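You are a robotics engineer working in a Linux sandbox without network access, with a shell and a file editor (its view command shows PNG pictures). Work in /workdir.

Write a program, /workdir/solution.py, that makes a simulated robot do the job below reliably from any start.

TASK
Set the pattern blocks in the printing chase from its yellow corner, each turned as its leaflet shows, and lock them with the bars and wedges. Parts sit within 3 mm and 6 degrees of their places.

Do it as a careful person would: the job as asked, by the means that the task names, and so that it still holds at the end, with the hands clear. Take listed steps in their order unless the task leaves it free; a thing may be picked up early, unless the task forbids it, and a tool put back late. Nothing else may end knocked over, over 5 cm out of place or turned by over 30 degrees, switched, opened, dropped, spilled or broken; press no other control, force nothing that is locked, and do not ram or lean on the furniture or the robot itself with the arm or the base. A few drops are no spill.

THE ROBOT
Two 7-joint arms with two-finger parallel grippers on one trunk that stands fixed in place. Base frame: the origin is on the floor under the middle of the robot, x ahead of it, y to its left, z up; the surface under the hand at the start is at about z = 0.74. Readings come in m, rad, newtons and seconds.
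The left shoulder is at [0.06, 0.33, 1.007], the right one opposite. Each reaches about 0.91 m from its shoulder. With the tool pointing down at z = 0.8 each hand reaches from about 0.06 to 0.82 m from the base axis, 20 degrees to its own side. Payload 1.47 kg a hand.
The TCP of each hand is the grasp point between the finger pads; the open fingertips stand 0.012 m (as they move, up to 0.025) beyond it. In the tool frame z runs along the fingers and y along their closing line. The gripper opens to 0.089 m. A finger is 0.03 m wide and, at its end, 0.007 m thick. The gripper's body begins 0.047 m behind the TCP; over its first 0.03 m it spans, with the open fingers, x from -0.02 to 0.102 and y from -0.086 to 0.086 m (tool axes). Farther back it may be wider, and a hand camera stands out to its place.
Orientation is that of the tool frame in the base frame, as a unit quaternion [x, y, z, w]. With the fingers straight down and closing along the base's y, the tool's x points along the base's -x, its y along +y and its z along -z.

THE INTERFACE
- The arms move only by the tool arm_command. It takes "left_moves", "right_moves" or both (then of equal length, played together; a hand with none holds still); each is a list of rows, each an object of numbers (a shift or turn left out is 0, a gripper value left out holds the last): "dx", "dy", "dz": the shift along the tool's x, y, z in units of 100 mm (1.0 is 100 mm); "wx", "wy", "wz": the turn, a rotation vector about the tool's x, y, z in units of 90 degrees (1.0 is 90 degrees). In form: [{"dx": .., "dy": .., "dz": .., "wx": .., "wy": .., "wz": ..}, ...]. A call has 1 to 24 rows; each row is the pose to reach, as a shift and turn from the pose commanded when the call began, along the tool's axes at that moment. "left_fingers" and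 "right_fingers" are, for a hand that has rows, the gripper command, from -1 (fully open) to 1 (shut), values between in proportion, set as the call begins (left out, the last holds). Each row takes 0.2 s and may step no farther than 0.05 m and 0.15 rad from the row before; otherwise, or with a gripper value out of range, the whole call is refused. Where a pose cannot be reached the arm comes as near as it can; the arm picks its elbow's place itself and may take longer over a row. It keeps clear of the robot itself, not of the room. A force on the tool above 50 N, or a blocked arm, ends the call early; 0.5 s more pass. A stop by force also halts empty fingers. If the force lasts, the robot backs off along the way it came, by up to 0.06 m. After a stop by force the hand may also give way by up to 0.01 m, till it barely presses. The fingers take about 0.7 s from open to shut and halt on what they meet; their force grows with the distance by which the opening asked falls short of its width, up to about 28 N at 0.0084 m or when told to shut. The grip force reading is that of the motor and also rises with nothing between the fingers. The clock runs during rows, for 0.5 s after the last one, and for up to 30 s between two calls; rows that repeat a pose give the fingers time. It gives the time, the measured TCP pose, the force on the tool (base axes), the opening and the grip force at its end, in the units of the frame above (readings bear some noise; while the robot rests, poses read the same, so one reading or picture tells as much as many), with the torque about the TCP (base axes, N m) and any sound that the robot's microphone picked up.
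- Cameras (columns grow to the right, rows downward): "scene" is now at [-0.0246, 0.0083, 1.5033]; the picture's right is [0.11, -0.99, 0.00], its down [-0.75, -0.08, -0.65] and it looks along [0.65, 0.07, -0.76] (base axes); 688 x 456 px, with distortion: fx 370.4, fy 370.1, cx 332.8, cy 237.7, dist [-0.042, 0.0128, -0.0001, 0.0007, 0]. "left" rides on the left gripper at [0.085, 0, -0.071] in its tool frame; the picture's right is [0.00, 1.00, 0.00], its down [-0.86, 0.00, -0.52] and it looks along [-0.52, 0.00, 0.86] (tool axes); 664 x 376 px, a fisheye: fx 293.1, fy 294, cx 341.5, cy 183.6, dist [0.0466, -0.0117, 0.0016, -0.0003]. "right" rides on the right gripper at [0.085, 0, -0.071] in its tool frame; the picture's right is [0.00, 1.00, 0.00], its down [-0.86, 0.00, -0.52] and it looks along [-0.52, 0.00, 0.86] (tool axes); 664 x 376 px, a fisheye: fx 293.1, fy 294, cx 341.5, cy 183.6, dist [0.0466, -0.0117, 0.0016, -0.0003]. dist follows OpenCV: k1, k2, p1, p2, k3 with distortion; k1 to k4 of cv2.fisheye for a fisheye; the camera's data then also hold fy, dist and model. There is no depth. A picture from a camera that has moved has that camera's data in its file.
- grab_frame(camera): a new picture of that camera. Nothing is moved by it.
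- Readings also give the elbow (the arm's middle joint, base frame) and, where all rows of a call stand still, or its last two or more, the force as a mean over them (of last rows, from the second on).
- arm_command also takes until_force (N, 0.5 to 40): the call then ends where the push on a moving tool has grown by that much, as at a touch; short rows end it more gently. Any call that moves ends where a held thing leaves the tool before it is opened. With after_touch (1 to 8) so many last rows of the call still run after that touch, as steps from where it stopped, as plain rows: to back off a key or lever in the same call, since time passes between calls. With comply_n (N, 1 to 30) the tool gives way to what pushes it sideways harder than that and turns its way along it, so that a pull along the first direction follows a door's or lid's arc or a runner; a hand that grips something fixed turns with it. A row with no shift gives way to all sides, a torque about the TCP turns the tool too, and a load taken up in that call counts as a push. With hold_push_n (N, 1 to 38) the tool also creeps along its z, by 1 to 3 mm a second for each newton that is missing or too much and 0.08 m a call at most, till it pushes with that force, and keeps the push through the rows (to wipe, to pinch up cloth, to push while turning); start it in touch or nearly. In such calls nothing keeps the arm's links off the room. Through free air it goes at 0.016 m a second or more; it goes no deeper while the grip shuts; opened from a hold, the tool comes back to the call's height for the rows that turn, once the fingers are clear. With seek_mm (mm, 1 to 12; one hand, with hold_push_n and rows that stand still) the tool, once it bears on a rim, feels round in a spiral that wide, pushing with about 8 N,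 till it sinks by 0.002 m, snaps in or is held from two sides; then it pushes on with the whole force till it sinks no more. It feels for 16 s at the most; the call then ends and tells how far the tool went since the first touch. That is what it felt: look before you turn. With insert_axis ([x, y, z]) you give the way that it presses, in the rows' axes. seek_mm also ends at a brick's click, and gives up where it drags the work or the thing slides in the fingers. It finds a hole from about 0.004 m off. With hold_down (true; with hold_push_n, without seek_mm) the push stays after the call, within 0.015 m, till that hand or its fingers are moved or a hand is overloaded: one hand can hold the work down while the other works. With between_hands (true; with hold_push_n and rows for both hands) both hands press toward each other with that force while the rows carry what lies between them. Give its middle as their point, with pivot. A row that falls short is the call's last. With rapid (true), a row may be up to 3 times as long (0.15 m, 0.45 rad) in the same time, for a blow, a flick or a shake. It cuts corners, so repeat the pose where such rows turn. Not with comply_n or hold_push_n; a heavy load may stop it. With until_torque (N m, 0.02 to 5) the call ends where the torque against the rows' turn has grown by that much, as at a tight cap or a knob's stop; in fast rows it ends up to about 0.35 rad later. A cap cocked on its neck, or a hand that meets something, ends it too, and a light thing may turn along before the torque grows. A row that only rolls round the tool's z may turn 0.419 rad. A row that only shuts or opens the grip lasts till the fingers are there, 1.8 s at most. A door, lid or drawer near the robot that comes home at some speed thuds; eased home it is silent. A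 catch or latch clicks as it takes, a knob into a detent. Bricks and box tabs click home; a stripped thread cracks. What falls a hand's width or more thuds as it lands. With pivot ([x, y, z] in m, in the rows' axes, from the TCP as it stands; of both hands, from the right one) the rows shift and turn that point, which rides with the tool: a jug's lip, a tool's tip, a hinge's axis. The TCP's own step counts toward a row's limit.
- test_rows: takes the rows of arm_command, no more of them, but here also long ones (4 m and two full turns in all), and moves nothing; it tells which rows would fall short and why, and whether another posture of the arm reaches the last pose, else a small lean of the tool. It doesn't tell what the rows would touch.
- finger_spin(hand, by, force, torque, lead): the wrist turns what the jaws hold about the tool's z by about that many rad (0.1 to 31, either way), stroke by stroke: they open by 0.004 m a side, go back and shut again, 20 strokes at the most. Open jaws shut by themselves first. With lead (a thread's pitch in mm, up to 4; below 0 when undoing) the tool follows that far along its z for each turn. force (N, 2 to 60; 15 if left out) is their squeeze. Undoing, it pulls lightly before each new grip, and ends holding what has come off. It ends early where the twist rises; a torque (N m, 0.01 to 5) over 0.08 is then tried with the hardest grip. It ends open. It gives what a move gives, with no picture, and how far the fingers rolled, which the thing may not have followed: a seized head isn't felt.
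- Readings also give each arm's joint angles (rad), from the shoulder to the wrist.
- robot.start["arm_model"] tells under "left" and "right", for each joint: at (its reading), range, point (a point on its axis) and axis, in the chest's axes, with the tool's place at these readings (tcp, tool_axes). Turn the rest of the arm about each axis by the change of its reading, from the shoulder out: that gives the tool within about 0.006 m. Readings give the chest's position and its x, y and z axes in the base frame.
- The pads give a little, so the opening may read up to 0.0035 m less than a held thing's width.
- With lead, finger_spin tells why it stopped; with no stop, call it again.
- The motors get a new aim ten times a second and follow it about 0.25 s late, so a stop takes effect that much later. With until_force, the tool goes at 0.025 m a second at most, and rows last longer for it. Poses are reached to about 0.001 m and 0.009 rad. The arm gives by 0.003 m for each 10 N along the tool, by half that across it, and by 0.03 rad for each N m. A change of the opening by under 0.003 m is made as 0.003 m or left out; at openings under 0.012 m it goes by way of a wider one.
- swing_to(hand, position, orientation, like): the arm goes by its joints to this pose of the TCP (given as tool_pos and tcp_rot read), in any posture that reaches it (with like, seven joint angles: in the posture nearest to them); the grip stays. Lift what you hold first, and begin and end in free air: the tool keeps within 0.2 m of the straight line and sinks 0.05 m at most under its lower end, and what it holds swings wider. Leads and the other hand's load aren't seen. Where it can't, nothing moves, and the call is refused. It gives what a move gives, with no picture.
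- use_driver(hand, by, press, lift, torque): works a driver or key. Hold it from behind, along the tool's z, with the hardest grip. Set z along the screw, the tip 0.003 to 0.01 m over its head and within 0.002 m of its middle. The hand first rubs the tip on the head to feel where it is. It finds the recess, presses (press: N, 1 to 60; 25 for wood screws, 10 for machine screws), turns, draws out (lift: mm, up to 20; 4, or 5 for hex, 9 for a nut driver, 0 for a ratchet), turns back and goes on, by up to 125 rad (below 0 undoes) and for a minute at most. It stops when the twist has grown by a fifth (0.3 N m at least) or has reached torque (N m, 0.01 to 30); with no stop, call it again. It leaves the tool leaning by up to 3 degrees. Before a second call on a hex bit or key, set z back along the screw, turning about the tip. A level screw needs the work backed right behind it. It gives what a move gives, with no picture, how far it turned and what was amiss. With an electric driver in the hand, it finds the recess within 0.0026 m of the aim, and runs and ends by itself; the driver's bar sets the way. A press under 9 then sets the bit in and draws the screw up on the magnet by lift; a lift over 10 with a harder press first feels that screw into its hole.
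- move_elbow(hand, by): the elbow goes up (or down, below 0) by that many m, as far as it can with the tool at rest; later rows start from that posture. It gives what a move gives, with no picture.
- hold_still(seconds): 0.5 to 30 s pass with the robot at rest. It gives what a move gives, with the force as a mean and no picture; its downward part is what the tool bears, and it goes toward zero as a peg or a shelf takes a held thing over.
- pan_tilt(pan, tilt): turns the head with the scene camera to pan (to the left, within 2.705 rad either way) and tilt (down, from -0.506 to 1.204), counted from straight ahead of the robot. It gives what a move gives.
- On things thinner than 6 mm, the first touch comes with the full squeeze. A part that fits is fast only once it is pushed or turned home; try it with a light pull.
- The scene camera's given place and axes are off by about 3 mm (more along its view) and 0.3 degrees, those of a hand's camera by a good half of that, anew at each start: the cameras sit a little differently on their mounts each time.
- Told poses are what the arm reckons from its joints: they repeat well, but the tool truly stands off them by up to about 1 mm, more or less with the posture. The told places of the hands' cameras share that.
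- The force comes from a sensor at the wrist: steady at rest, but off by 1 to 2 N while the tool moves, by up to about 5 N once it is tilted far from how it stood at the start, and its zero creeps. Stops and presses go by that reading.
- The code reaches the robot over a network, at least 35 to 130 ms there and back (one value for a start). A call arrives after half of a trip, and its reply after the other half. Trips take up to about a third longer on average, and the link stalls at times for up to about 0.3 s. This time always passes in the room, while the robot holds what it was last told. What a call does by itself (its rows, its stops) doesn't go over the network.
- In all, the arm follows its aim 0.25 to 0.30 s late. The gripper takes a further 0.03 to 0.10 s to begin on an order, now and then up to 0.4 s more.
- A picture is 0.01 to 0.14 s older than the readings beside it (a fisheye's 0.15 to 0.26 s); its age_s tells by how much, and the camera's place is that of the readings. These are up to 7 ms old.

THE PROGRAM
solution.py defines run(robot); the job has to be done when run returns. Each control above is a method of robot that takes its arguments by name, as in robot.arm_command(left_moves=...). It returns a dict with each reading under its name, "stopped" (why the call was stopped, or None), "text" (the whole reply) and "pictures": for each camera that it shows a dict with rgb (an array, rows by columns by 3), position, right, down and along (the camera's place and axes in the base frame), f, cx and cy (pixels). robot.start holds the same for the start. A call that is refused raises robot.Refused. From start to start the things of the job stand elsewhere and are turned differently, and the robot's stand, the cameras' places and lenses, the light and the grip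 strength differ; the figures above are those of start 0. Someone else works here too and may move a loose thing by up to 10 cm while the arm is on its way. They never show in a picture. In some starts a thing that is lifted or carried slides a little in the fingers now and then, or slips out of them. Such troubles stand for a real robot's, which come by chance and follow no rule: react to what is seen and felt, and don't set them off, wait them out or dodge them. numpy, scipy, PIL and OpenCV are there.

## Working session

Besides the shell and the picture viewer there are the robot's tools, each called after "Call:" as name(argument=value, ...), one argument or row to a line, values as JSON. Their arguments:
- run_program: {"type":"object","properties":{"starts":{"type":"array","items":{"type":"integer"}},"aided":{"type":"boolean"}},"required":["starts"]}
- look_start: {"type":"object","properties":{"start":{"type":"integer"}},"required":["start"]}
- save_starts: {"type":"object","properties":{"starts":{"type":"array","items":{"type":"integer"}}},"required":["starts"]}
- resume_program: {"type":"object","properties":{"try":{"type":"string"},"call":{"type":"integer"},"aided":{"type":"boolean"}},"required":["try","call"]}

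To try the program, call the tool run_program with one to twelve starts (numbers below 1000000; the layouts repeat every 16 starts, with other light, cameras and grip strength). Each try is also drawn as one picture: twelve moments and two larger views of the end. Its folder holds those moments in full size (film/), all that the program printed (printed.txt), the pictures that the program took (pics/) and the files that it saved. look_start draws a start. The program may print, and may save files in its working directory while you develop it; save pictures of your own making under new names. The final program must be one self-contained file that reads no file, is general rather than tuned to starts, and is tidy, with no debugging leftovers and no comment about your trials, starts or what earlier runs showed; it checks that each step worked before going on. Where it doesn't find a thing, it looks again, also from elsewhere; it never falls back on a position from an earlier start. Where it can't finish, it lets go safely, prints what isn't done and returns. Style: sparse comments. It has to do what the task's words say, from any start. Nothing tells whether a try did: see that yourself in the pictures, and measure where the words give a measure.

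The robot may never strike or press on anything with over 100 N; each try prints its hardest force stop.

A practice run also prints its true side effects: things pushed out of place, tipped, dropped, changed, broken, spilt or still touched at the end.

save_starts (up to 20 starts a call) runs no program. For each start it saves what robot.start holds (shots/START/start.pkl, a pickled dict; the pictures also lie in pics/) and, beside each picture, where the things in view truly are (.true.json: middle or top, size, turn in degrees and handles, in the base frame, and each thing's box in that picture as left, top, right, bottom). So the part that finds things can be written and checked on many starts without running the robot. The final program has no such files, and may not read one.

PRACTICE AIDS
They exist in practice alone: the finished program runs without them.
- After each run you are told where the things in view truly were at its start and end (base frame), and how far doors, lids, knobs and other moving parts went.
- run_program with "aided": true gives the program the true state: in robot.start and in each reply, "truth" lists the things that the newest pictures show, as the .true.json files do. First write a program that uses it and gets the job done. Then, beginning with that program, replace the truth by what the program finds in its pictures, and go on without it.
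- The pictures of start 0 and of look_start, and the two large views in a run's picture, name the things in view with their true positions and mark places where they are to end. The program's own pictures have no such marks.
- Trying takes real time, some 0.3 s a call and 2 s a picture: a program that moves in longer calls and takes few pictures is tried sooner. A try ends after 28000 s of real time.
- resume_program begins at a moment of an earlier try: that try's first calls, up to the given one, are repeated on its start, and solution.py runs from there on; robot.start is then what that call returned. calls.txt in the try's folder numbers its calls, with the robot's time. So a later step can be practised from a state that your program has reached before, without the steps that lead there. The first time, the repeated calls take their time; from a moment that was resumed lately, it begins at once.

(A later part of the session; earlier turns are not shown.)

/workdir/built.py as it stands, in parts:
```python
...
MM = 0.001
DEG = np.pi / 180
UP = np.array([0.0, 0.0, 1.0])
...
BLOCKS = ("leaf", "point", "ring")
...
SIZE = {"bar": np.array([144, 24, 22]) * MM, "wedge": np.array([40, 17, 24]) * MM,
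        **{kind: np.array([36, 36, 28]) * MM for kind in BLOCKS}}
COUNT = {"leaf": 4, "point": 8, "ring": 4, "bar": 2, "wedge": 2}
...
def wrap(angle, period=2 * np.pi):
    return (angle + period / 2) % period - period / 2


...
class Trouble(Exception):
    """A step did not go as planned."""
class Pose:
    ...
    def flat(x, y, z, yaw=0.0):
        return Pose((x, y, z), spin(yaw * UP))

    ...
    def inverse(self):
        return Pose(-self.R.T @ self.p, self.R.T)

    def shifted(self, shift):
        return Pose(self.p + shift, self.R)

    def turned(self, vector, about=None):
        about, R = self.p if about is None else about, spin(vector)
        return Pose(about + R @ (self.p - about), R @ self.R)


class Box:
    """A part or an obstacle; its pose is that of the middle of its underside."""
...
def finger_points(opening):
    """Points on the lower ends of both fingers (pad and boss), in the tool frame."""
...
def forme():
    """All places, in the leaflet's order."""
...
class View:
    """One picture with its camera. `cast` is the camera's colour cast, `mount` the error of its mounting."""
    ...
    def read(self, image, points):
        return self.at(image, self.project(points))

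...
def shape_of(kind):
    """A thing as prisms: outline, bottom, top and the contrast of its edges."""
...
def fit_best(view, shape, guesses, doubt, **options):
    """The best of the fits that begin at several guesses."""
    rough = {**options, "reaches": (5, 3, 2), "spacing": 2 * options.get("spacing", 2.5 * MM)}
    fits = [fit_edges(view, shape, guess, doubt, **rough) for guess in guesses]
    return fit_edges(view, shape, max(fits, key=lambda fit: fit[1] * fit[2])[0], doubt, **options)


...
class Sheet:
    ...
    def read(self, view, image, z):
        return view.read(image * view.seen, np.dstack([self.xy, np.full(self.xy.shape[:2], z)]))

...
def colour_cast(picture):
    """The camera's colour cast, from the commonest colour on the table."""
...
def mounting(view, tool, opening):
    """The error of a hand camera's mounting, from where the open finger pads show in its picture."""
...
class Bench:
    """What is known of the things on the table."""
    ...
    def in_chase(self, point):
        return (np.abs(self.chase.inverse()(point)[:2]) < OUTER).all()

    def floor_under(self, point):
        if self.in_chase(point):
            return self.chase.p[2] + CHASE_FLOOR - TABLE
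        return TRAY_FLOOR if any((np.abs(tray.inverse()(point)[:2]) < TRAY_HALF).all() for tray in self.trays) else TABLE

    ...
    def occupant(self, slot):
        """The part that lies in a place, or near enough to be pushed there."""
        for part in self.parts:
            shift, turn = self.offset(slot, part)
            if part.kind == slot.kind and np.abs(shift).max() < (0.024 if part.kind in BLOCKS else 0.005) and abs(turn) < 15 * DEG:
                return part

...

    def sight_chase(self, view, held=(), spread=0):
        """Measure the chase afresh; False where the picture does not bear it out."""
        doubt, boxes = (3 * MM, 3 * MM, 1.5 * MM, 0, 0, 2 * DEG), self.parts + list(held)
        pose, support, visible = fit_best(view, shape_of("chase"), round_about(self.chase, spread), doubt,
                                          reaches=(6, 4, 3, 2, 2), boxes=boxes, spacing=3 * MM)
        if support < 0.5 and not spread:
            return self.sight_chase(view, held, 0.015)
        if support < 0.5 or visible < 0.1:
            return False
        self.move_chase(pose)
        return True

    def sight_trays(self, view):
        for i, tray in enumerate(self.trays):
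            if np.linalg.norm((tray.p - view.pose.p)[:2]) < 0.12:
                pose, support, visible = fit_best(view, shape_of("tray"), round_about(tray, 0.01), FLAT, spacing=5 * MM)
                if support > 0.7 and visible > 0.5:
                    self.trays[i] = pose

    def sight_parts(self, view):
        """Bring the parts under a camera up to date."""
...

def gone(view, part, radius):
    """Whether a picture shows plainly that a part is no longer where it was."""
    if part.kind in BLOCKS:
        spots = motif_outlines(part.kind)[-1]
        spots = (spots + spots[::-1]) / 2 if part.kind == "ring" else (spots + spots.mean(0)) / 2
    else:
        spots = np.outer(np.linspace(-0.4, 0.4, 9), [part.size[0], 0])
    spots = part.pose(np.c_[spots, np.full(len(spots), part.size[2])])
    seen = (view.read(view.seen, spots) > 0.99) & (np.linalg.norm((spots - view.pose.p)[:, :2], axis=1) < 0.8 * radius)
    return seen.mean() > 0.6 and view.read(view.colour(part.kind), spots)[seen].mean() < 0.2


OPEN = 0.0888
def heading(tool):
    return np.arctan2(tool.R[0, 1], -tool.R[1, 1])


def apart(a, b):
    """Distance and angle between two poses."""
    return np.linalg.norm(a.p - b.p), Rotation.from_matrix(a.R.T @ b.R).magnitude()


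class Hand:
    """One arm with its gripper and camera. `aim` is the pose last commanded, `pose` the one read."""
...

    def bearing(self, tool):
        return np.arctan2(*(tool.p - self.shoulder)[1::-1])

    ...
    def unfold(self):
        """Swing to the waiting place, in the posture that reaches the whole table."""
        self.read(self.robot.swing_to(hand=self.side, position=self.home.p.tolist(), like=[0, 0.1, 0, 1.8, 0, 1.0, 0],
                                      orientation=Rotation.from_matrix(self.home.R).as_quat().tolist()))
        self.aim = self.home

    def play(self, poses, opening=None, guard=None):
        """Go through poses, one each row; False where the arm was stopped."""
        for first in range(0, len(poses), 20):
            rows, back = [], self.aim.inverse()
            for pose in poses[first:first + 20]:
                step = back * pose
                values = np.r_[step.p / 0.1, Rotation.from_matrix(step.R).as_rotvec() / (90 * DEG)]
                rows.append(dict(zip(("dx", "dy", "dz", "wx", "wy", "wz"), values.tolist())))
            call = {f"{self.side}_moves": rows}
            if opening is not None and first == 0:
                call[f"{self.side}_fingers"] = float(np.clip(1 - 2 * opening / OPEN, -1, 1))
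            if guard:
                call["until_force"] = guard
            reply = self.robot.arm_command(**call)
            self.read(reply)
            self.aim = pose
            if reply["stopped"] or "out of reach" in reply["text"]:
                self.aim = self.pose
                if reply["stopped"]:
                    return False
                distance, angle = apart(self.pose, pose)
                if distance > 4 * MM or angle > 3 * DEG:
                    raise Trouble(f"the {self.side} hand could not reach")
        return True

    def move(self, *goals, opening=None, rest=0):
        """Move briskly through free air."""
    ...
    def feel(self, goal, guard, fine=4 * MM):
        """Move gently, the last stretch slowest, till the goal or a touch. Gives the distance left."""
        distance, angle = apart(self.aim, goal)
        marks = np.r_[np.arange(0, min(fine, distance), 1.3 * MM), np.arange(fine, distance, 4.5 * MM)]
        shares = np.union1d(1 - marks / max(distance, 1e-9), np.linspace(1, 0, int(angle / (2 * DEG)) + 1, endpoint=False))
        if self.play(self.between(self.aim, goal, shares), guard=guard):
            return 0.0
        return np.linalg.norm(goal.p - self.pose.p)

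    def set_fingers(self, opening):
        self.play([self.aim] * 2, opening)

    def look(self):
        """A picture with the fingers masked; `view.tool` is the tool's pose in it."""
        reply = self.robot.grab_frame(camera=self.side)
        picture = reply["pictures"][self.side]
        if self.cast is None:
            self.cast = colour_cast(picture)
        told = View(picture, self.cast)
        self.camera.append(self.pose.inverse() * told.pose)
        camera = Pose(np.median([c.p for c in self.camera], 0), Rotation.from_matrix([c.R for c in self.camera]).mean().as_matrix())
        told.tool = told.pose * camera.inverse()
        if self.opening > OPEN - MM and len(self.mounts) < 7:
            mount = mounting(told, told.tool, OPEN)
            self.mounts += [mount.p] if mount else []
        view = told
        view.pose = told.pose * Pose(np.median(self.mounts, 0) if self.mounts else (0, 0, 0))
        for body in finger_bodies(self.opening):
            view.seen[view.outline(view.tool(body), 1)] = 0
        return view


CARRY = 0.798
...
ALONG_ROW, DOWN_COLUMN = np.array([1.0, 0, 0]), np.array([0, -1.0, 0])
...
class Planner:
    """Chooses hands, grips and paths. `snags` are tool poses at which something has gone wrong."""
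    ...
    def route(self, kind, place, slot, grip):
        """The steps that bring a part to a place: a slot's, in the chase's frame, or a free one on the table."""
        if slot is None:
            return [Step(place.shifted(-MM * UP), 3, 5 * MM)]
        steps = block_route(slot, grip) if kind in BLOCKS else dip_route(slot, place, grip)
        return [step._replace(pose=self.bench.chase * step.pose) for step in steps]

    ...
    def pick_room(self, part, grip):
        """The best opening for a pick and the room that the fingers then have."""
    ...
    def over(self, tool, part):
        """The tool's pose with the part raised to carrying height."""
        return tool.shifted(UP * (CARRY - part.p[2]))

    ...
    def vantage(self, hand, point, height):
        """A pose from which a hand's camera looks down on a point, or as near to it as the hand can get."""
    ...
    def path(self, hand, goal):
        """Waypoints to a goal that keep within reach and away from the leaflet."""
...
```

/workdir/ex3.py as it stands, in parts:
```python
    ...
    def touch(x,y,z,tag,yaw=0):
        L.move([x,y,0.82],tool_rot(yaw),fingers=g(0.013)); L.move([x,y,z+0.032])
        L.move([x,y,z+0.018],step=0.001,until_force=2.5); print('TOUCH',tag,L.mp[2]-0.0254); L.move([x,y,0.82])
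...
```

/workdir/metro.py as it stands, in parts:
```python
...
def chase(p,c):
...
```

View /workdir/v/l016.png

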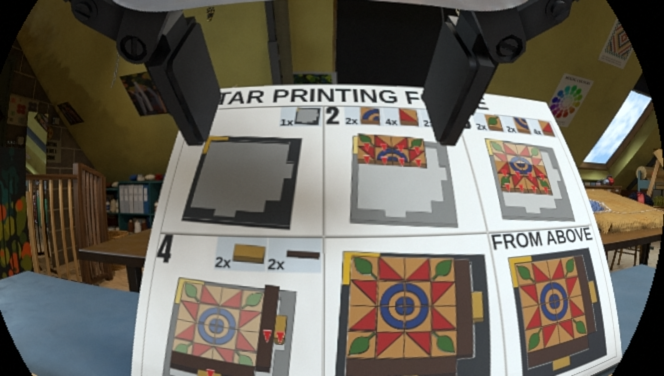

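```bash
cd /workdir && cat > src/h_job.py <<'E'


SKIM = 0.784


def raised(tool, points, height):
    """The tool's pose shifted so that the lowest of its points stands at a height."""
    return tool.shifted(UP * (height - tool(points)[:, 2].min()))


class Job:
    def __init__(self, robot):
        self.robot, self.slots = robot, forme()
        self.hands = [Hand(robot, side) for side in ("left", "right")]
        self.bench = self.planner = None
        self.seated = set()

    def rise(self, hand, back=np.zeros(3), opening=None):
        """Go straight up till the fingers and their load are over everything."""
        clear = raised(hand.aim.shifted(back), hand.extent(), CARRY)
        if clear.p[2] > hand.aim.p[2] + 0.008:
            hand.move(*[hand.aim.shifted(back)] * bool(back.any()), clear, opening=opening)

    def park(self, hand):
        if apart(hand.aim, hand.home)[0] > 0.01:
            self.rise(hand)
            hand.move(*self.planner.path(hand, hand.home), opening=OPEN)

    def travel(self, hand, *goals, opening=None, rest=0):
        for other in self.hands:
            if other is not hand:
                self.park(other)
        self.rise(hand)
        hand.move(*self.planner.path(hand, goals[0]), *goals[1:], opening=opening, rest=rest)

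    def look_down(self, point, height, hand=None):
        hand = hand or self.hands[int(point[1] < 0)]
        self.travel(hand, self.planner.vantage(hand, point, height), opening=OPEN, rest=2)
        return hand.look()

    def read_scene(self):
        for pan, tilt in ((0, 0.85), (0.2, 0.7), (-0.2, 1.0), (0, 0.6)):
            self.robot.pan_tilt(pan=pan, tilt=tilt)
            self.robot.hold_still(seconds=0.5)
            picture = self.robot.grab_frame(camera="scene")["pictures"]["scene"]
            try:
                return Bench(View(picture, colour_cast(picture)))
            except Trouble as trouble:
                last = trouble
        raise last

    def survey(self):
        for hand in self.hands:
            hand.unfold()
        bench = self.bench = self.read_scene()
        self.planner = Planner(bench, self.hands)
        rough = bench.chase
        if bench.sight_chase(self.look_down(rough.p + [-0.03, 0.02, 0], 0.93), spread=0.02):
            bench.shift_surroundings((bench.chase.p - rough.p) * [1, 1, 0])
        for tray in sorted(bench.trays, key=lambda tray: -tray.p[1] * rough.p[1]):
            for ahead in (-0.07, 0.05):
                view = self.look_down(tray.p + [ahead, 0.04 * np.sign(tray.p[1]), 0], 0.93)
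                bench.sight_trays(view)
                bench.sight_parts(view)

    def take(self, plan):
        """Pick a part up; False where the picture shows it otherwise than planned."""
        hand, grip, bench = plan.hand, plan.grip, self.bench
        self.travel(hand, self.planner.over(plan.part.pose * grip.pose, plan.part.pose), opening=OPEN, rest=2)
        part = same_part(plan.part, bench.sight_parts(hand.look()))
        if part is None:
            if plan.part in bench.parts:
                self.planner.snags.append((hand, hand.aim))
            return False
        room, opening = self.planner.pick_room(part, grip)
        if room < 0.3 * MM:
            return False
        tool = part.pose * grip.pose
        hand.move(raised(tool, finger_points(opening), SKIM), opening=opening, rest=1)
        if hand.feel(tool, 4, fine=0) > 1.5 * MM:
            raise Trouble(f"the fingers met something beside a {part.kind}")
        hand.set_fingers(0)
        if abs(hand.opening - grip.width) > 2 * MM:
            hand.set_fingers(max(opening, hand.opening + 4 * MM))
            raise Trouble(f"the fingers missed a {part.kind}")
        hand.held, hand.grip = part.kind, grip.pose
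        bench.parts.remove(part)
        return True

    def check_held(self, hand):
        if abs(hand.opening - SIZE[hand.held][1]) > 3 * MM:
            kind, hand.held = hand.held, None
            raise Trouble(f"a {kind} slipped out of the fingers")

    def put(self, hand, place, slot):
        """Carry the held part to a place and let go of it there."""
        kind, bench = hand.held, self.bench
        first = self.planner.route(kind, place, slot, hand.grip)[0].pose
        self.travel(hand, self.planner.over(first * hand.grip, first), rest=2)
        self.check_held(hand)
        view = hand.look()
        grip = find_grip(view, kind, hand.grip)
        if grip is None:
            raise Trouble(f"the {kind} in the fingers cannot be made out")
        hand.grip = grip
        if slot is not None and not bench.sight_chase(view, [Box(kind, view.tool * grip.inverse())]):
            raise Trouble("the chase cannot be made out")
        steps = self.planner.route(kind, place, slot, grip)
        hand.move(raised(steps[0].pose * grip, hand.extent(), SKIM))
        offset = np.zeros(3)
        for step in steps:
            goal = (step.pose * grip).shifted(offset)
            short = hand.feel(goal, step.guard)
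            self.check_held(hand)
            if short > step.leeway:
                raise Trouble(f"the {kind} met something on its way")
            offset += hand.aim.p - goal.p
        return self.release(hand)

    def release(self, hand):
        pose = hand.aim * hand.grip.inverse()
        part = Box(hand.held, Pose.flat(*pose.p[:2], self.bench.floor_under(pose.p), pose.yaw))
        hand.set_fingers(part.size[1] + 5 * MM)
        hand.held = None
        self.bench.parts.append(part)
        self.rise(hand)
        return part

    def push(self, part, way, distance):
        """Slide a block along with the back of the shut fingers."""
        hand, (start, end) = self.planner.push(part, way, distance)
        points = finger_points(0)
        self.travel(hand, raised(start, points, CARRY), raised(start, points, SKIM), opening=0, rest=1)
        if hand.feel(start, 4, fine=0) > 3 * MM:
            raise Trouble(f"the fingers met something behind a {part.kind}")
        short = hand.feel(end, 3)
        part.pose = part.pose.shifted(way * np.clip(distance + 2 * MM - short, 0, distance))
        self.rise(hand, -2 * MM * way)
        return hand

    def inspect(self, hand):
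        """Look at the chase from where a hand has worked."""
        self.travel(hand, raised(hand.aim, finger_points(0), CARRY + 0.03), opening=OPEN, rest=3)
        view = hand.look()
        self.bench.sight_chase(view)
        return self.bench.sight_parts(view)

    def lags(self, slot, part):
        """The ways toward the yellow corner, each with the distance that a block has yet to go, longest first."""
        shift = np.r_[self.bench.offset(slot, part)[0], 0]
        return sorted([(shift @ axis, -self.bench.chase.R @ axis) for axis in (ALONG_ROW, DOWN_COLUMN)], key=lambda lag: -lag[0])

    def seat_block(self, slot, hand):
        for attempt in range(4):
            part = self.bench.occupant(slot)
            if part is None:
                raise Trouble(f"the {slot.name} is not in its place")
            distance, way = self.lags(slot, part)[0]
            if distance > (1.2 + 0.3 * attempt) * MM:
                hand = self.push(part, way, distance)
            elif attempt:
                return
            self.inspect(hand)
        raise Trouble(f"the {slot.name} does not close up")

    def press(self, top, yaw, force):
        """Press on a point with the shut fingers. Gives how far over that point they came to rest."""
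        hand, tool = self.planner.press(top, yaw)
        points = finger_points(0)
        self.travel(hand, raised(tool, points, CARRY), raised(tool, points, SKIM + 4 * MM), opening=0, rest=1)
        hand.feel(tool.shifted(-4 * MM * UP), 4, fine=10 * MM)
        if force:
            hand.bear_down(force)
        height = hand.pose.p[2] - tool.p[2]
        self.rise(hand)
        return hand, height

    def seat_lock(self, slot, hand):
        self.inspect(hand)
        part = self.bench.occupant(slot)
        if part is None:
            raise Trouble(f"the {slot.name} is not in its place")
        hand, height = self.press(part.top, part.pose.yaw, 30 if slot.kind == "wedge" else 8)
        if height > 1.5 * MM:
            raise Trouble(f"the {slot.name} does not go down")
        self.inspect(hand)

    def loose(self, kind):
        return [part for part in self.bench.parts if part.kind == kind and not self.bench.in_chase(part.pose.p)]

    def fill(self, slot):
        """One attempt at a slot."""
        hand = min(self.hands, key=lambda hand: np.linalg.norm(hand.aim.p - self.bench.chase.p))
        if self.bench.occupant(slot) is None:
            plan = self.planner.plan(slot, self.loose(slot.kind))
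            if plan is None:
                raise Trouble(f"no {slot.kind} can be gripped")
            hand = plan.hand
            if not self.take(plan):
                return
            self.put(hand, plan.place, plan.slot)
            if plan.slot is None:
                return
        (self.seat_block if slot.kind in BLOCKS else self.seat_lock)(slot, hand)
        self.seated.add(slot)

    def work(self):
        self.survey()
        for slot in self.slots:
            for _ in range(6):
                if slot not in self.seated:
                    self.fill(slot)


def run(robot):
    job = Job(robot)
    try:
        job.work()
    except Trouble as trouble:
        print(trouble)
    for hand in job.hands:
        job.park(hand)
E
python3 - <<'E'
import re
p='/workdir/src/f_hand.py'; s=open(p).read()
s=s.replace('''    def bearing(self, tool):''','''    def extent(self):
        """Points on the fingers and on what they hold, in the tool frame."""
        fingers = np.vstack([finger_points(0), finger_points(self.opening)])
        return Box(self.held, self.grip.inverse()).points(2) if self.held else fingers

    def bearing(self, tool):''')
s=s.replace('''    def play(self, poses, opening=None, guard=None):''','''    def play(self, poses, opening=None, **options):''')
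s=s.replace('''            if guard:
                call["until_force"] = guard
            reply = self.robot.arm_command(**call)''','''            reply = self.robot.arm_command(**call, **options)''')
s=s.replace('''shares), guard=guard):''','''shares), until_force=guard):''')
s=s.replace('''    def set_fingers(self, opening):''','''    def bear_down(self, force):
        """Press straight down with a force, then ease off till the fingers barely touch."""
        start = self.aim
        self.feel(start.shifted(-0.025 * UP), force, fine=0.025)
        self.play([self.aim] * 2)

    def set_fingers(self, opening):''')
s=s.replace('''        told = View(picture, self.cast)
        self.camera.append(self.pose.inverse() * told.pose)''','''        view = View(picture, self.cast)
        self.camera.append(self.pose.inverse() * view.pose)''')
s=s.replace('''        told.tool = told.pose * camera.inverse()''','''        view.tool = view.pose * camera.inverse()''')
s=s.replace('''mounting(told, told.tool, OPEN)''','''mounting(view, view.tool, OPEN)''')
s=s.replace('''        view = told
        view.pose = told.pose * Pose''','''        view.pose = view.pose * Pose''')
open(p,'w').write(s)
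p='/workdir/src/e_bench.py'; s=open(p).read()
s=s.replace('''    def sight_chase(self''','''    def shift_surroundings(self, shift):
        self.trays = [tray.shifted(shift) for tray in self.trays]
        self.leaflet.pose = self.leaflet.pose.shifted(shift)

    def sight_chase(self''',1)
s=s.replace('''def gone(''','''def same_part(part, sightings):
    """The sighting that shows a part about as it was thought to lie, or None."""
    period = 2 * np.pi if part.kind in BLOCKS else np.pi
    for new in sightings:
        turn = wrap(new.pose.yaw - part.pose.yaw, period)
        if new.kind == part.kind and np.linalg.norm(new.pose.p - part.pose.p) < 0.015 and abs(turn) < 12 * DEG:
            new.pose = Pose.flat(*new.pose.p, part.pose.yaw + turn)
            return new


def gone(''')
open(p,'w').write(s)
p='/workdir/src/d_find.py'; s=open(p).read()
s+='''

def find_grip(view, kind, grip):
    """The tool's pose in the frame of the part that it holds, or None."""
    expected, axes, shape = view.tool * grip.inverse(), view.tool.R, shape_of(kind)
    pads = view.tool([0, 0, 0.018])
    doubt = (1.5 * MM, 0.3 * MM, 1.5 * MM, 0, 2 * DEG, 0)
    pose, support, _ = fit_edges(view, shape, expected, doubt, axes=axes, spacing=1.5 * MM)
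    if support < 0.75:
        guesses = [expected.turned(axes[:, 1] * pitch, pads).shifted(axes @ [x, 0, z])
                   for x in np.arange(-9, 10, 3) * MM for z in (0, 4 * MM) for pitch in np.array([-20, -10, 0, 10, 20]) * DEG]
        pose, support, _ = fit_best(view, shape, guesses, 2 * np.array(doubt), axes=axes, spacing=1.5 * MM)
    return pose.inverse() * view.tool if support > 0.5 else None
'''
open(p,'w').write(s)
E
cat > devlog.py <<'E'


import time as _time
_T = {}
def _f(v, k=1000, n=1):
    return "(" + ",".join(f"{x*k:.{n}f}" for x in np.ravel(v)) + ")"
def _pose(p):
    return _f(p.p) + f"y{p.yaw/DEG:.1f}"
class _Robot:
    def __init__(s, r):
        s.r = r; s.start = r.start; s.Refused = r.Refused; s.n = 0
    def __getattr__(s, name):
        f = getattr(s.r, name)
        def call(**k):
            s.n += 1
            o = f(**k); _T["t"] = o.get("time", _T.get("t")); _T["n"] = s.n; _T["o"] = o
            if "truth" in o: _T["truth"] = o["truth"]
            if name != "grab_frame":
                extra = [l[:130] for l in o["text"].split("\n") if l.strip() and not any(l.startswith(x) for x in ("time", "left_", "right_", "chest", "head", "left joints", "right joints", "stopped", "truth"))]
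                if extra: _log("    .", name, extra)
            return o
        return call
def _log(*a):
    print(f"[{_T.get('n',0)} {_T.get('t',0):.0f}]", *a)
def _wrap(owner, name, after=None, before=None):
    f = getattr(owner, name) if not isinstance(owner, dict) else owner[name]
    def g(*a, **k):
        if before: before(*a, **k)
        t = _time.process_time()
        try:
            r = f(*a, **k)
        except Trouble as e:
            if not getattr(e, "told", 0): _log("!! Trouble in", name, e); e.told = 1
            raise
        _T["dt"] = _time.process_time() - t
        if after: after(r, *a, **k)
        return r
    if isinstance(owner, dict): owner[name] = g
    else: setattr(owner, name, g)
def _truth(part):
    tr = _T.get("truth") or []
    tr = tr.get("things", []) if isinstance(tr, dict) else tr
    c = [t for t in tr if "centre" in t and t["name"].startswith(part.kind)]
    if not c: return ""
    t = min(c, key=lambda t: np.linalg.norm(np.array(t["centre"]) - part.centre))
    return " true-est " + _f(np.array(t["centre"]) - part.centre)
def _feel(r, h, goal, guard, **k):
    o = _T["o"]
    _log(f"    feel {h.side[0]} g{guard} short {r*1000:.1f} err", _f(h.pose.p - goal.p), "F", _f(h.force, 1), f"op {h.opening*1000:.1f}", "STOP" if o["stopped"] else "")
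_wrap(Hand, "feel", _feel)
_wrap(Hand, "move")
_wrap(Hand, "set_fingers", lambda r, h, op: _log(f"    fingers {op*1000:.0f} -> {h.opening*1000:.1f} F", _f(h.force, 1)))
def _plan(r, pl, slot, parts):
    if r is None: return _log("PLAN", slot.name, None, len(parts))
    tool = r.part.pose * r.grip.pose
    _log("PLAN", slot.name, r.hand.side, "direct" if r.slot else "DETOUR", f"score {r.score:.2f} of {len(parts)}", _pose(r.part.pose), f"head {heading(tool)/DEG:.0f} tilt {180-tool.lean/DEG:.0f} cpu {_T['dt']:.1f}")
_wrap(Planner, "plan", _plan)
def _same(r, part, sightings):
    _log("  same", None if r is None else _f(r.pose.p - part.pose.p) + f" {wrap(r.pose.yaw-part.pose.yaw)/DEG:.1f}" + _truth(r))
_wrap(globals(), "same_part", _same)
_fe = fit_edges
def fit_edges(*a, **k):
    r = _fe(*a, **k); _T["fit"] = r[1:]
    return r
def _grip(r, view, kind, grip):
    if r is None: return _log("  grip None", _T["fit"])
    a, b = grip.inverse(), r.inverse()
    _log("  grip", kind, "shift", _f(Box(kind, b).top - Box(kind, a).top), "turn", _f(Rotation.from_matrix(b.R @ a.R.T).as_rotvec(), 1 / DEG), "fit", _f(_T["fit"], 1, 2), f"cpu {_T['dt']:.1f}")
_wrap(globals(), "find_grip", _grip)
def _chase0(b, *a, **k): _T["chase"] = b.chase
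_wrap(Bench, "sight_chase", lambda r, b, *a, **k: _log("  chase", r, _pose(b.chase), "moved", _f(b.chase.p - _T["chase"].p), "fit", _f(_T["fit"], 1, 2)), _chase0)
_wrap(Bench, "sight_parts", lambda r, b, v: _log("  parts", "".join(str(sum(p.kind == k for p in b.parts)) for k in COUNT), "sure", len(r), f"cpu {_T['dt']:.1f}"))
def _inspect(r, job, hand):
    out = []
    for s in job.slots:
        p = job.bench.occupant(s)
        if p is not None:
            sh, tu = job.bench.offset(s, p); out.append(f"{sh[0]*1000:.1f},{sh[1]*1000:.1f},{tu/DEG:.0f}" + ("" if p in r else "?"))
        else: out.append("-")
    _log("  forme", " ".join(out).rstrip(" -"))
_wrap(Job, "inspect", _inspect)
_wrap(Job, "push", None, lambda job, part, way, d: _log(f"  push {d*1000:.1f}", _f(way, 1)))
_wrap(Job, "press", lambda r, *a: _log(f"  press height {r[1]*1000:.1f}"))
for _n in ("take", "put", "fill", "survey"): _wrap(Job, _n)
def _survey(r, job):
    b = job.bench
    _log("SURVEY", _pose(b.chase), [_pose(t) for t in b.trays], _pose(b.leaflet.pose), [_f(np.median(h.mounts, 0)) for h in job.hands if h.mounts])
_wrap(Job, "survey", _survey)
_run = run
def run(robot):
    t = _time.time()
    _run(_Robot(robot))
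    _log("END real", round(_time.time() - t))
E
cat > mk.sh <<'E'
#!/bin/bash
cd /workdir
cat src/[a-z]_*.py > solution.py
[ "$1" = final ] || cat devlog.py >> solution.py
python3 -c "import solution" && wc -l solution.py
E
chmod +x mk.sh; ./mk.sh; python3 -m pyflakes built.py 2>/dev/null | head
```

```text
1402 solution.py
```

Call:
run_program(
  starts=[0,1,2],
  aided=true,
)

```text
start 0: the program ran to its end; ended at 524 s after 290 calls; force stops 0; side effects: none; picture: runs/007_start0/film.png
truly, at the start (base frame, m): printing chase middle [0.614, 0.005, 0.75], turned -179.0 degrees; leaf block middle [0.652, 0.2, 0.76], turned -176.0 degrees; point block middle [0.652, -0.246, 0.76], turned -89.0 degrees; point block middle [0.579, -0.246, 0.76], turned 3.0 degrees; leaf block middle [0.652, 0.266, 0.76], turned -175.0 degrees; point block middle [0.652, -0.18, 0.76], turned 176.0 degrees; ring block middle [0.567, 0.334, 0.76], turned 34.0 degrees; ring block middle [0.579, 0.266, 0.76], turned 95.0 degrees; point block middle [0.579, -0.312, 0.76], turned -176.0 degrees; point block middle [0.725, 0.2, 0.76], turned -92.0 degrees; ring block middle [0.725, -0.18, 0.76], turned -90.0 degrees; ring block middle [0.652, -0.312, 0.76], turned 178.0 degrees; point block middle [0.743, 0.35, 0.76], turned 106.0 degrees; leaf block middle [0.623, 0.437, 0.754], turned 93.0 degrees; point block middle [0.579, 0.2, 0.76], turned 86.0 degrees; point block middle [0.73, -0.262, 0.76], turned 16.0 degrees
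truly, at the end (base frame, m): printing chase middle [0.614, 0.005, 0.75], turned -179.0 degrees; leaf block middle [0.652, 0.2, 0.76], turned -176.0 degrees; point block middle [0.618, -0.069, 0.762], turned -88.0 degrees; point block middle [0.651, 0.04, 0.762], turned 92.0 degrees; leaf block middle [0.58, -0.07, 0.762], turned -178.0 degrees; point block middle [0.654, -0.069, 0.762], turned -179.0 degrees; ring block middle [0.652, 0.003, 0.762], turned 1.0 degrees; ring block middle [0.616, 0.003, 0.762], turned 91.0 degrees; point block middle [0.578, 0.002, 0.762], turned -176.0 degrees; point block middle [0.688, 0.004, 0.762], turned -89.0 degrees; ring block middle [0.616, -0.033, 0.762], turned -178.0 degrees; ring block middle [0.653, -0.033, 0.762], turned -89.0 degrees; point block middle [0.58, -0.034, 0.762], turned 94.0 degrees; leaf block middle [0.687, 0.041, 0.762], turned 2.0 degrees; point block middle [0.689, -0.032, 0.762], turned 1.0 degrees; point block middle [0.705, -0.184, 0.76], turned 13.0 degrees
1.00) cpu 0.0
[251 452]   chase True (613.4,6.1,739.5)y-178.6 moved (-0.2,1.5,-0.3) fit (0.93,0.28)
[253 456]     feel l g4 short 0.0 err (0.4,0.7,0.6) F (-0.2,1.0,1.6) op 36.1 
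[254 458]     feel l g2.5 short 0.0 err (-1.1,0.1,0.5) F (-0.7,0.6,3.1) op 36.1 
[255 459]     fingers 41 -> 40.9 F (0.1,0.5,0.2)
[256 460]   push 17.0 (0.0,-1.0,0.0)
[258 463]     feel l g4 short 0.0 err (-0.2,0.7,0.3) F (0.1,0.6,0.3) op 0.0 
[259 465]     feel l g3 short 0.0 err (-0.4,0.7,0.4) F (0.3,0.7,0.4) op 0.0 
[262 468]   chase True (613.4,6.3,739.3)y-178.7 moved (-0.1,0.2,-0.3) fit (0.69,0.39)
[262 468]   parts 48422 sure 5 cpu 1.4
[262 468]   forme -0.1,-0.9,0? -0.8,-0.0,0 -0.9,-0.7,0? 0.9,0.5,1? -1.0,-0.1,0 -0.7,0.6,-0? 0.6,0.5,1? 1.1,0.2,2? -0.3,0.6,0 -0.3,0.0,1? 0.1,-0.3,0? 1.2,-0.4,2? 0.0,0.4,0
[262 468] PLAN point block 4,2 right direct score 3.36 of 2 (579.5,-246.4,746.0)y3.2 head 3 tilt 20 cpu 0.5
[265 478]   parts 48422 sure 5 cpu 1.6
[265 478]   same (0.3,0.6,0.0) -0.3 true-est (-0.8,-0.2,0.0)
[267 482]     feel r g4 short 0.0 err (0.5,0.6,1.3) F (0.1,0.2,0.2) op 45.6 
[268 483]     fingers 0 -> 36.1 F (-0.1,0.3,0.4)
[271 489]   grip point shift (-0.2,0.0,0.2) turn (-0.0,0.6,-0.0) fit (0.93,0.73) cpu 0.0
[271 489]   chase True (613.3,4.1,739.7)y-178.6 moved (-0.0,-2.2,0.5) fit (0.62,0.55)
[273 493]     feel r g4 short 0.0 err (-0.2,0.8,2.5) F (-0.1,0.3,0.0) op 36.1 
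[274 495]     feel r g2.5 short 0.0 err (-0.2,2.2,2.6) F (-0.1,1.5,0.0) op 36.1 
[275 496]     fingers 41 -> 40.9 F (-0.1,0.1,0.1)
[276 497]   push 17.0 (1.0,0.0,0.0)
[278 500]     feel r g4 short 0.0 err (-0.3,1.1,1.9) F (-0.3,0.1,0.0) op 0.0 
[279 502]     feel r g3 short 0.0 err (-0.6,1.0,2.5) F (-2.4,0.5,0.1) op 0.0 
[282 505]   chase True (613.3,4.2,739.6)y-178.6 moved (0.0,0.1,-0.1) fit (0.60,0.50)
[282 505]   parts 48422 sure 10 cpu 1.5
[282 505]   forme -0.1,-0.9,0? 0.1,2.3,0? -1.3,2.2,0? 1.0,0.5,1 -1.0,-0.1,0? 0.2,1.2,-2 0.7,0.3,-1 0.9,-0.6,2 -0.2,0.4,-0 -0.5,-0.0,0 0.2,0.0,-0 1.1,-0.4,2 -0.1,0.2,0 0.5,-0.0,1
[282 505] PLAN point block 4,3 right direct score 3.26 of 1 (730.0,-261.4,746.0)y16.0 head 16 tilt 20 cpu 0.4
[284 512]   parts 48422 sure 2 cpu 1.5
[284 512]   same (0.2,-0.2,0.0) -0.2 true-est (-0.2,-0.4,0.0)
[286 516]     feel r g4 short 0.0 err (-0.1,1.0,1.7) F (0.1,0.2,0.4) op 44.8 
[287 517]     fingers 0 -> 0.0 F (0.0,0.3,0.4)
[288 519]     fingers 45 -> 45.1 F (0.0,0.3,0.4)
[288 519] !! Trouble in take the fingers missed a point
the fingers missed a point
[290 524] END real 837

start 1: the program ran to its end; ended at 751 s after 408 calls; force stops 0; side effects: none; picture: runs/007_start1/film.png
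truly, at the start (base frame, m): printing chase middle [0.604, 0.065, 0.75], turned 166.0 degrees; leaf block middle [0.652, 0.25, 0.76], turned -176.0 degrees; point block middle [0.646, -0.182, 0.76], turned 3.0 degrees; point block middle [0.579, -0.196, 0.76], turned 3.0 degrees; leaf block middle [0.652, 0.316, 0.76], turned -175.0 degrees; point block middle [0.652, -0.13, 0.76], turned 176.0 degrees; ring block middle [0.652, 0.382, 0.76], turned 176.0 degrees; ring block middle [0.579, 0.316, 0.76], turned 95.0 degrees; point block middle [0.579, -0.262, 0.76], turned -176.0 degrees; point block middle [0.725, 0.25, 0.76], turned -92.0 degrees; ring block middle [0.725, -0.13, 0.76], turned -90.0 degrees; ring block middle [0.652, -0.262, 0.76], turned 178.0 degrees; point block middle [0.725, 0.316, 0.76], turned 91.0 degrees; leaf block middle [0.591, 0.487, 0.754], turned 71.0 degrees; point block middle [0.579, 0.25, 0.76], turned 86.0 degrees; point block middle [0.742, -0.212, 0.76], turned 111.0 degrees
truly, at the end (base frame, m): printing chase middle [0.604, 0.065, 0.75], turned 166.0 degrees; leaf block middle [0.552, 0.002, 0.762], turned 166.0 degrees; point block middle [0.614, 0.098, 0.762], turned -14.0 degrees; point block middle [0.666, 0.01, 0.762], turned -14.0 degrees; leaf block middle [0.578, 0.107, 0.762], turned 77.0 degrees; point block middle [0.622, -0.016, 0.762], turned 166.0 degrees; ring block middle [0.604, 0.063, 0.762], turned 76.0 degrees; ring block middle [0.596, 0.028, 0.762], turned 166.0 degrees; point block middle [0.675, 0.045, 0.762], turned -104.0 degrees; point block middle [0.587, -0.007, 0.762], turned -104.0 degrees; ring block middle [0.64, 0.054, 0.762], turned -14.0 degrees; ring block middle [0.631, 0.019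, 0.762], turned -104.0 degrees; point block middle [0.649, 0.089, 0.762], turned 76.0 degrees; leaf block middle [0.684, 0.08, 0.762], turned -14.0 degrees; point block middle [0.569, 0.072, 0.762], turned 166.0 degrees; point block middle [0.56, 0.037, 0.762], turned 76.0 degrees
.2,1.0,-1.5) op 24.0 
[372 687]     fingers 29 -> 29.1 F (-0.5,0.1,-0.7)
[375 690]   chase True (603.9,63.7,738.8)y165.6 moved (0.1,-0.1,0.4) fit (0.75,0.50)
[375 690]   parts 48422 sure 14 cpu 1.3
[375 690]   forme -0.6,0.6,0? -0.9,0.3,0 -0.3,0.3,0 -0.3,0.0,-0 -0.7,-0.5,0 -0.4,0.7,-2 -0.2,0.3,2 0.5,-0.3,0 -0.3,0.1,0 -0.5,-0.7,1 0.3,-0.9,0 0.9,0.1,1 -0.8,-0.3,-1 -0.7,-0.5,-0? -0.6,0.3,-0? 0.7,-0.4,1 0.2,0.1,1
[377 696]     feel l g4 short 4.3 err (-0.4,-0.3,4.2) F (-0.6,0.1,-0.2) op 0.0 STOP
[378 698]     feel l g8 short 25.0 err (0.3,-0.1,25.0) F (-0.4,-0.1,0.3) op 0.0 STOP
[380 700]   press height 0.2
[382 701]   chase True (603.8,63.6,738.5)y165.6 moved (-0.1,-0.0,-0.2) fit (0.66,0.44)
[382 701]   parts 48422 sure 13 cpu 0.8
[382 701]   forme -0.6,0.6,0? -1.2,0.3,0 -0.9,-0.4,0 -0.4,-0.2,-0 -1.3,-0.4,0 -1.1,0.1,-0 -0.1,-0.2,1 1.0,-0.0,0 -0.3,0.2,-0 -1.3,-0.4,0 0.4,-0.7,1 0.9,-0.2,1 -0.8,-0.3,-1? -0.7,-0.5,-0? -0.6,0.3,-0? 0.5,-0.3,0 -1.0,-0.2,-1
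[382 701] PLAN second bar right direct score 2.17 of 1 (694.0,-358.2,740.0)y0.2 head 0 tilt 30 cpu 0.0
[386 711]   parts 48422 sure 2 cpu 0.5
[386 711]   same (9.1,-1.2,0.0) 0.3
[388 715]     feel r g4 short 0.0 err (-0.7,0.3,-0.9) F (-1.1,-0.6,0.9) op 33.5 
[389 716]     fingers 0 -> 24.0 F (-1.0,-0.6,0.5)
[393 724]   grip bar shift (0.0,-0.1,4.8) turn (-0.0,-4.8,-0.0) fit (0.85,0.66) cpu 0.0
[393 724]   chase True (603.8,65.0,738.5)y165.9 moved (-0.1,1.4,-0.1) fit (0.92,0.19)
[395 728]     feel r g4 short 0.0 err (1.9,-0.4,4.2) F (-1.0,-0.4,-0.1) op 24.0 
[396 729]     feel r g2.5 short 0.0 err (2.2,-0.3,4.3) F (-1.2,-0.6,0.0) op 24.0 
[397 731]     feel r g6 short 0.0 err (1.9,0.2,4.5) F (-0.7,-1.0,0.1) op 24.0 
[398 732]     fingers 29 -> 28.8 F (-0.8,-0.9,0.5)
[401 735]   chase False (603.8,65.0,738.5)y165.9 moved (0.0,0.0,0.0) fit (0.47,0.29)
[401 735]   chase False (603.8,65.0,738.5)y165.9 moved (0.0,0.0,0.0) fit (0.47,0.29)
[401 735]   parts 48422 sure 11 cpu 1.4
[401 735]   forme -0.6,0.6,0? 0.2,0.4,-0 0.8,1.3,0 -0.4,-0.2,-0? -0.6,0.7,-0 -0.6,1.0,-1 -0.1,-0.2,1? 1.0,-0.0,0? -0.8,0.5,-0 -0.8,0.4,-1 0.4,-0.7,1? 0.9,-0.2,1? -0.9,0.6,-1 -0.1,1.1,-0 0.4,-1.0,-1 0.7,-0.2,1 -1.0,-0.2,-1? -2.6,-0.9,-0
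[403 741]     feel r g4 short 11.9 err (1.7,-0.2,11.8) F (-0.6,-0.6,1.1) op 0.0 STOP
[404 743]     feel r g8 short 25.0 err (-0.1,0.2,25.0) F (-0.9,-0.8,1.4) op 0.0 STOP
[406 745]   press height 7.8
[406 745] !! Trouble in fill the second bar does not go down
the second bar does not go down
[408 751] END real 1230

start 2: the program ran to its end; ended at 55 s after 24 calls; force stops 0; side effects: none; picture: runs/007_start2/film.png
truly, at the start (base frame, m): printing chase middle [0.66, 0.051, 0.75], turned -178.0 degrees; leaf block middle [0.652, 0.25, 0.76], turned -176.0 degrees; point block middle [0.652, -0.196, 0.76], turned -89.0 degrees; point block middle [0.579, -0.196, 0.76], turned 3.0 degrees; leaf block middle [0.652, 0.316, 0.76], turned -175.0 degrees; point block middle [0.652, -0.13, 0.76], turned 176.0 degrees; ring block middle [0.675, 0.375, 0.76], turned -152.0 degrees; ring block middle [0.579, 0.316, 0.76], turned 95.0 degrees; point block middle [0.579, -0.262, 0.76], turned -176.0 degrees; point block middle [0.725, 0.25, 0.76], turned -92.0 degrees; ring block middle [0.725, -0.13, 0.76], turned -90.0 degrees; ring block middle [0.652, -0.262, 0.76], turned 178.0 degrees; point block middle [0.738, 0.334, 0.76], turned -105.0 degrees; leaf block middle [0.691, 0.486, 0.754], turned 104.0 degrees; point block middle [0.579, 0.25, 0.76], turned 86.0 degrees; point block middle [0.748, -0.215, 0.76], turned -178.0 degrees
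truly, at the end (base frame, m): printing chase middle [0.66, 0.051, 0.75], turned -178.0 degrees; leaf block middle [0.652, 0.25, 0.76], turned -176.0 degrees; point block middle [0.652, -0.196, 0.76], turned -89.0 degrees; point block middle [0.579, -0.196, 0.76], turned 3.0 degrees; leaf block middle [0.652, 0.316, 0.76], turned -175.0 degrees; point block middle [0.652, -0.13, 0.76], turned 176.0 degrees; ring block middle [0.675, 0.375, 0.76], turned -152.0 degrees; ring block middle [0.579, 0.316, 0.76], turned 95.0 degrees; point block middle [0.579, -0.262, 0.76], turned -176.0 degrees; point block middle [0.725, 0.25, 0.76], turned -92.0 degrees; ring block middle [0.725, -0.13, 0.76], turned -90.0 degrees; ring block middle [0.652, -0.262, 0.76], turned 178.0 degrees; point block middle [0.738, 0.334, 0.76], turned -105.0 degrees; leaf block middle [0.691, 0.486, 0.754], turned 104.0 degrees; point block middle [0.579, 0.25, 0.76], turned 86.0 degrees; point block middle [0.748, -0.215, 0.76], turned -178.0 degrees
[7 15]   chase True (659.7,50.9,740.1)y-178.5 moved (-7.5,-0.0,0.1) fit (0.79,0.98)
[9 20]   parts 33211 sure 9 cpu 2.1
[11 24]   parts 33211 sure 8 cpu 2.1
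[14 32]   parts 47421 sure 8 cpu 1.8
[16 36]   parts 48422 sure 8 cpu 1.5
[16 36] SURVEY (659.7,50.9,740.1)y-178.5 ['(651.7,-214.5,740.0)y0.0', '(651.9,335.2,740.0)y-0.1'] (914.6,71.4,858.7)y0.3 ['(1.2,0.9,-1.4)', '(-1.2,2.7,3.9)']
[16 36] PLAN leaf block 1,1 right direct score 3.42 of 4 (578.4,-129.6,746.0)y-179.0 head -89 tilt 20 cpu 0.4
[18 43]   parts 48422 sure 6 cpu 1.1
[18 43]   same (0.8,0.2,0.0) 0.1 true-est (72.8,379.4,0.0)
[20 47]     feel r g4 short 0.0 err (-0.1,0.2,-0.4) F (0.3,-0.2,-0.1) op 45.2 
[21 48]     fingers 0 -> 35.9 F (0.1,-0.3,0.2)
[23 51] !! Trouble in move the right hand was stopped on its way
the right hand was stopped on its way
[24 55] END real 75
```

```bash
cd /workdir && tail -4 runs/007_start2/calls.txt | cut -c1-600; echo; grep -n "PLAN\|\.\. \|  \. \|!!" runs/007_start0/printed.txt | cut -c1-170; echo; grep "PLAN\|  \. \|!!" runs/007_start1/printed.txt | cut -c1-170
```

```text
21 48.5 s arm_command
22 49.7 s arm_command
23 51.3 s arm_command
24 55.2 s arm_command

7:[16 36] PLAN leaf block 1,1 right direct score 3.66 of 4 (579.3,-181.1,746.0)y-178.2 head 2 tilt 20 cpu 0.5
21:[32 64] PLAN point block 1,2 right direct score 3.73 of 8 (651.4,-179.6,746.0)y176.3 head 86 tilt 20 cpu 1.2
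37:[51 94] PLAN point block 1,3 right direct score 3.68 of 7 (652.1,-245.9,746.0)y-89.2 head 91 tilt 20 cpu 1.1
53:[70 126] PLAN leaf block 1,4 left direct score 3.65 of 3 (651.3,267.3,746.0)y-174.9 head 5 tilt 20 cpu 0.7
67:[87 159] PLAN point block 2,1 left direct score 3.51 of 6 (578.7,201.6,746.0)y86.1 head -4 tilt 20 cpu 0.7
81:[103 186] PLAN ring block 2,2 right direct score 3.47 of 4 (651.2,-312.2,746.0)y178.1 head -2 tilt 20 cpu 0.6
97:[125 225] PLAN ring block 2,3 right direct score 3.49 of 3 (724.8,-180.9,746.0)y-89.6 head 90 tilt 20 cpu 0.5
113:[144 258] PLAN point block 2,4 left direct score 3.56 of 5 (741.9,350.5,746.0)y105.7 head 16 tilt 20 cpu 0.7
129:[164 296] PLAN point block 3,1 left direct score 3.73 of 4 (723.9,201.7,746.0)y-92.3 head -2 tilt 20 cpu 0.6
145:[183 328] PLAN ring block 3,2 left direct score 3.49 of 2 (567.5,334.5,746.0)y32.9 head 33 tilt 20 cpu 0.5
161:[202 360] PLAN ring block 3,3 left direct score 3.69 of 1 (578.9,266.9,746.0)y94.9 head 5 tilt 20 cpu 0.4
177:[221 392] PLAN point block 3,4 right direct score 3.72 of 3 (580.2,-312.1,746.0)y-176.0 head 4 tilt 20 cpu 0.6
193:[241 428] PLAN leaf block 4,1 left direct score 3.38 of 2 (621.9,436.4,740.0)y92.1 head 92 tilt 20 cpu 0.5
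209:[262 468] PLAN point block 4,2 right direct score 3.36 of 2 (579.5,-246.4,746.0)y3.2 head 3 tilt 20 cpu 0.5
225:[282 505] PLAN point block 4,3 right direct score 3.26 of 1 (730.0,-261.4,746.0)y16.0 head 16 tilt 20 cpu 0.4
231:[288 519] !! Trouble in take the fingers missed a point

[16 36] PLAN leaf block 1,1 right direct score 3.48 of 4 (576.7,-142.4,746.0)y-174.4 head -84 tilt 20 cpu 0.8
[32 66] PLAN point block 1,2 right direct score 3.61 of 8 (651.7,-129.5,746.0)y175.6 head 86 tilt 20 cpu 1.4
[52 101] PLAN point block 1,3 left direct score 3.58 of 7 (725.2,250.2,746.0)y-91.9 head -2 tilt 20 cpu 1.2
[79 152] PLAN leaf block 1,4 left direct score 3.66 of 3 (652.2,250.0,746.0)y-176.6 head -87 tilt 20 cpu 0.8
[98 186] PLAN point block 2,1 left direct score 3.67 of 6 (580.1,-194.5,746.0)y2.9 head -87 tilt 20 cpu 0.9
[114 213] PLAN ring block 2,2 right direct score 3.52 of 4 (652.2,-263.2,746.0)y178.1 head -2 tilt 20 cpu 0.8
[135 254] PLAN ring block 2,3 left direct score 3.53 of 3 (579.8,316.5,746.0)y94.1 head 4 tilt 20 cpu 0.6
[155 291] PLAN point block 2,4 right direct score 3.46 of 5 (740.9,-212.7,746.0)y110.6 head 21 tilt 20 cpu 0.8
[175 329] PLAN point block 3,1 right direct score 3.45 of 4 (579.8,-262.3,746.0)y-176.2 head 4 tilt 20 cpu 0.6
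[201 376] PLAN ring block 3,2 right direct score 3.56 of 2 (724.7,-128.5,746.0)y-89.4 head 1 tilt 20 cpu 0.4
[220 409] PLAN ring block 3,3 left direct score 3.52 of 1 (651.0,381.4,746.0)y175.9 head -4 tilt 20 cpu 0.5
[242 450] PLAN point block 3,4 left direct score 3.31 of 3 (579.5,248.0,746.0)y86.1 head -94 tilt 20 cpu 0.5
[267 496] PLAN leaf block 4,1 left direct score 3.41 of 2 (591.1,485.5,740.0)y70.3 head 70 tilt 20 cpu 0.5
[286 531] PLAN point block 4,2 left direct score 3.34 of 2 (724.4,316.0,746.0)y91.3 head 1 tilt 20 cpu 0.5
[311 576] PLAN point block 4,3 right direct score 3.35 of 1 (646.8,-181.2,746.0)y3.4 head 3 tilt 20 cpu 0.4
[332 615] PLAN leaf block 4,4 left direct score 2.97 of 1 (652.1,313.8,746.0)y-174.4 head 96 tilt 20 cpu 0.4
[337 628] PLAN leaf block 4,4 left direct score 3.40 of 1 (561.5,335.5,746.0)y-177.7 head 92 tilt 20 cpu 0.5
[358 662] PLAN first bar left direct score 3.48 of 2 (630.2,431.8,746.0)y0.0 head 0 tilt 10 cpu 0.1
[382 701] PLAN second bar right direct score 2.17 of 1 (694.0,-358.2,740.0)y0.2 head 0 tilt 30 cpu 0.0
[406 745] !! Trouble in fill the second bar does not go down
```

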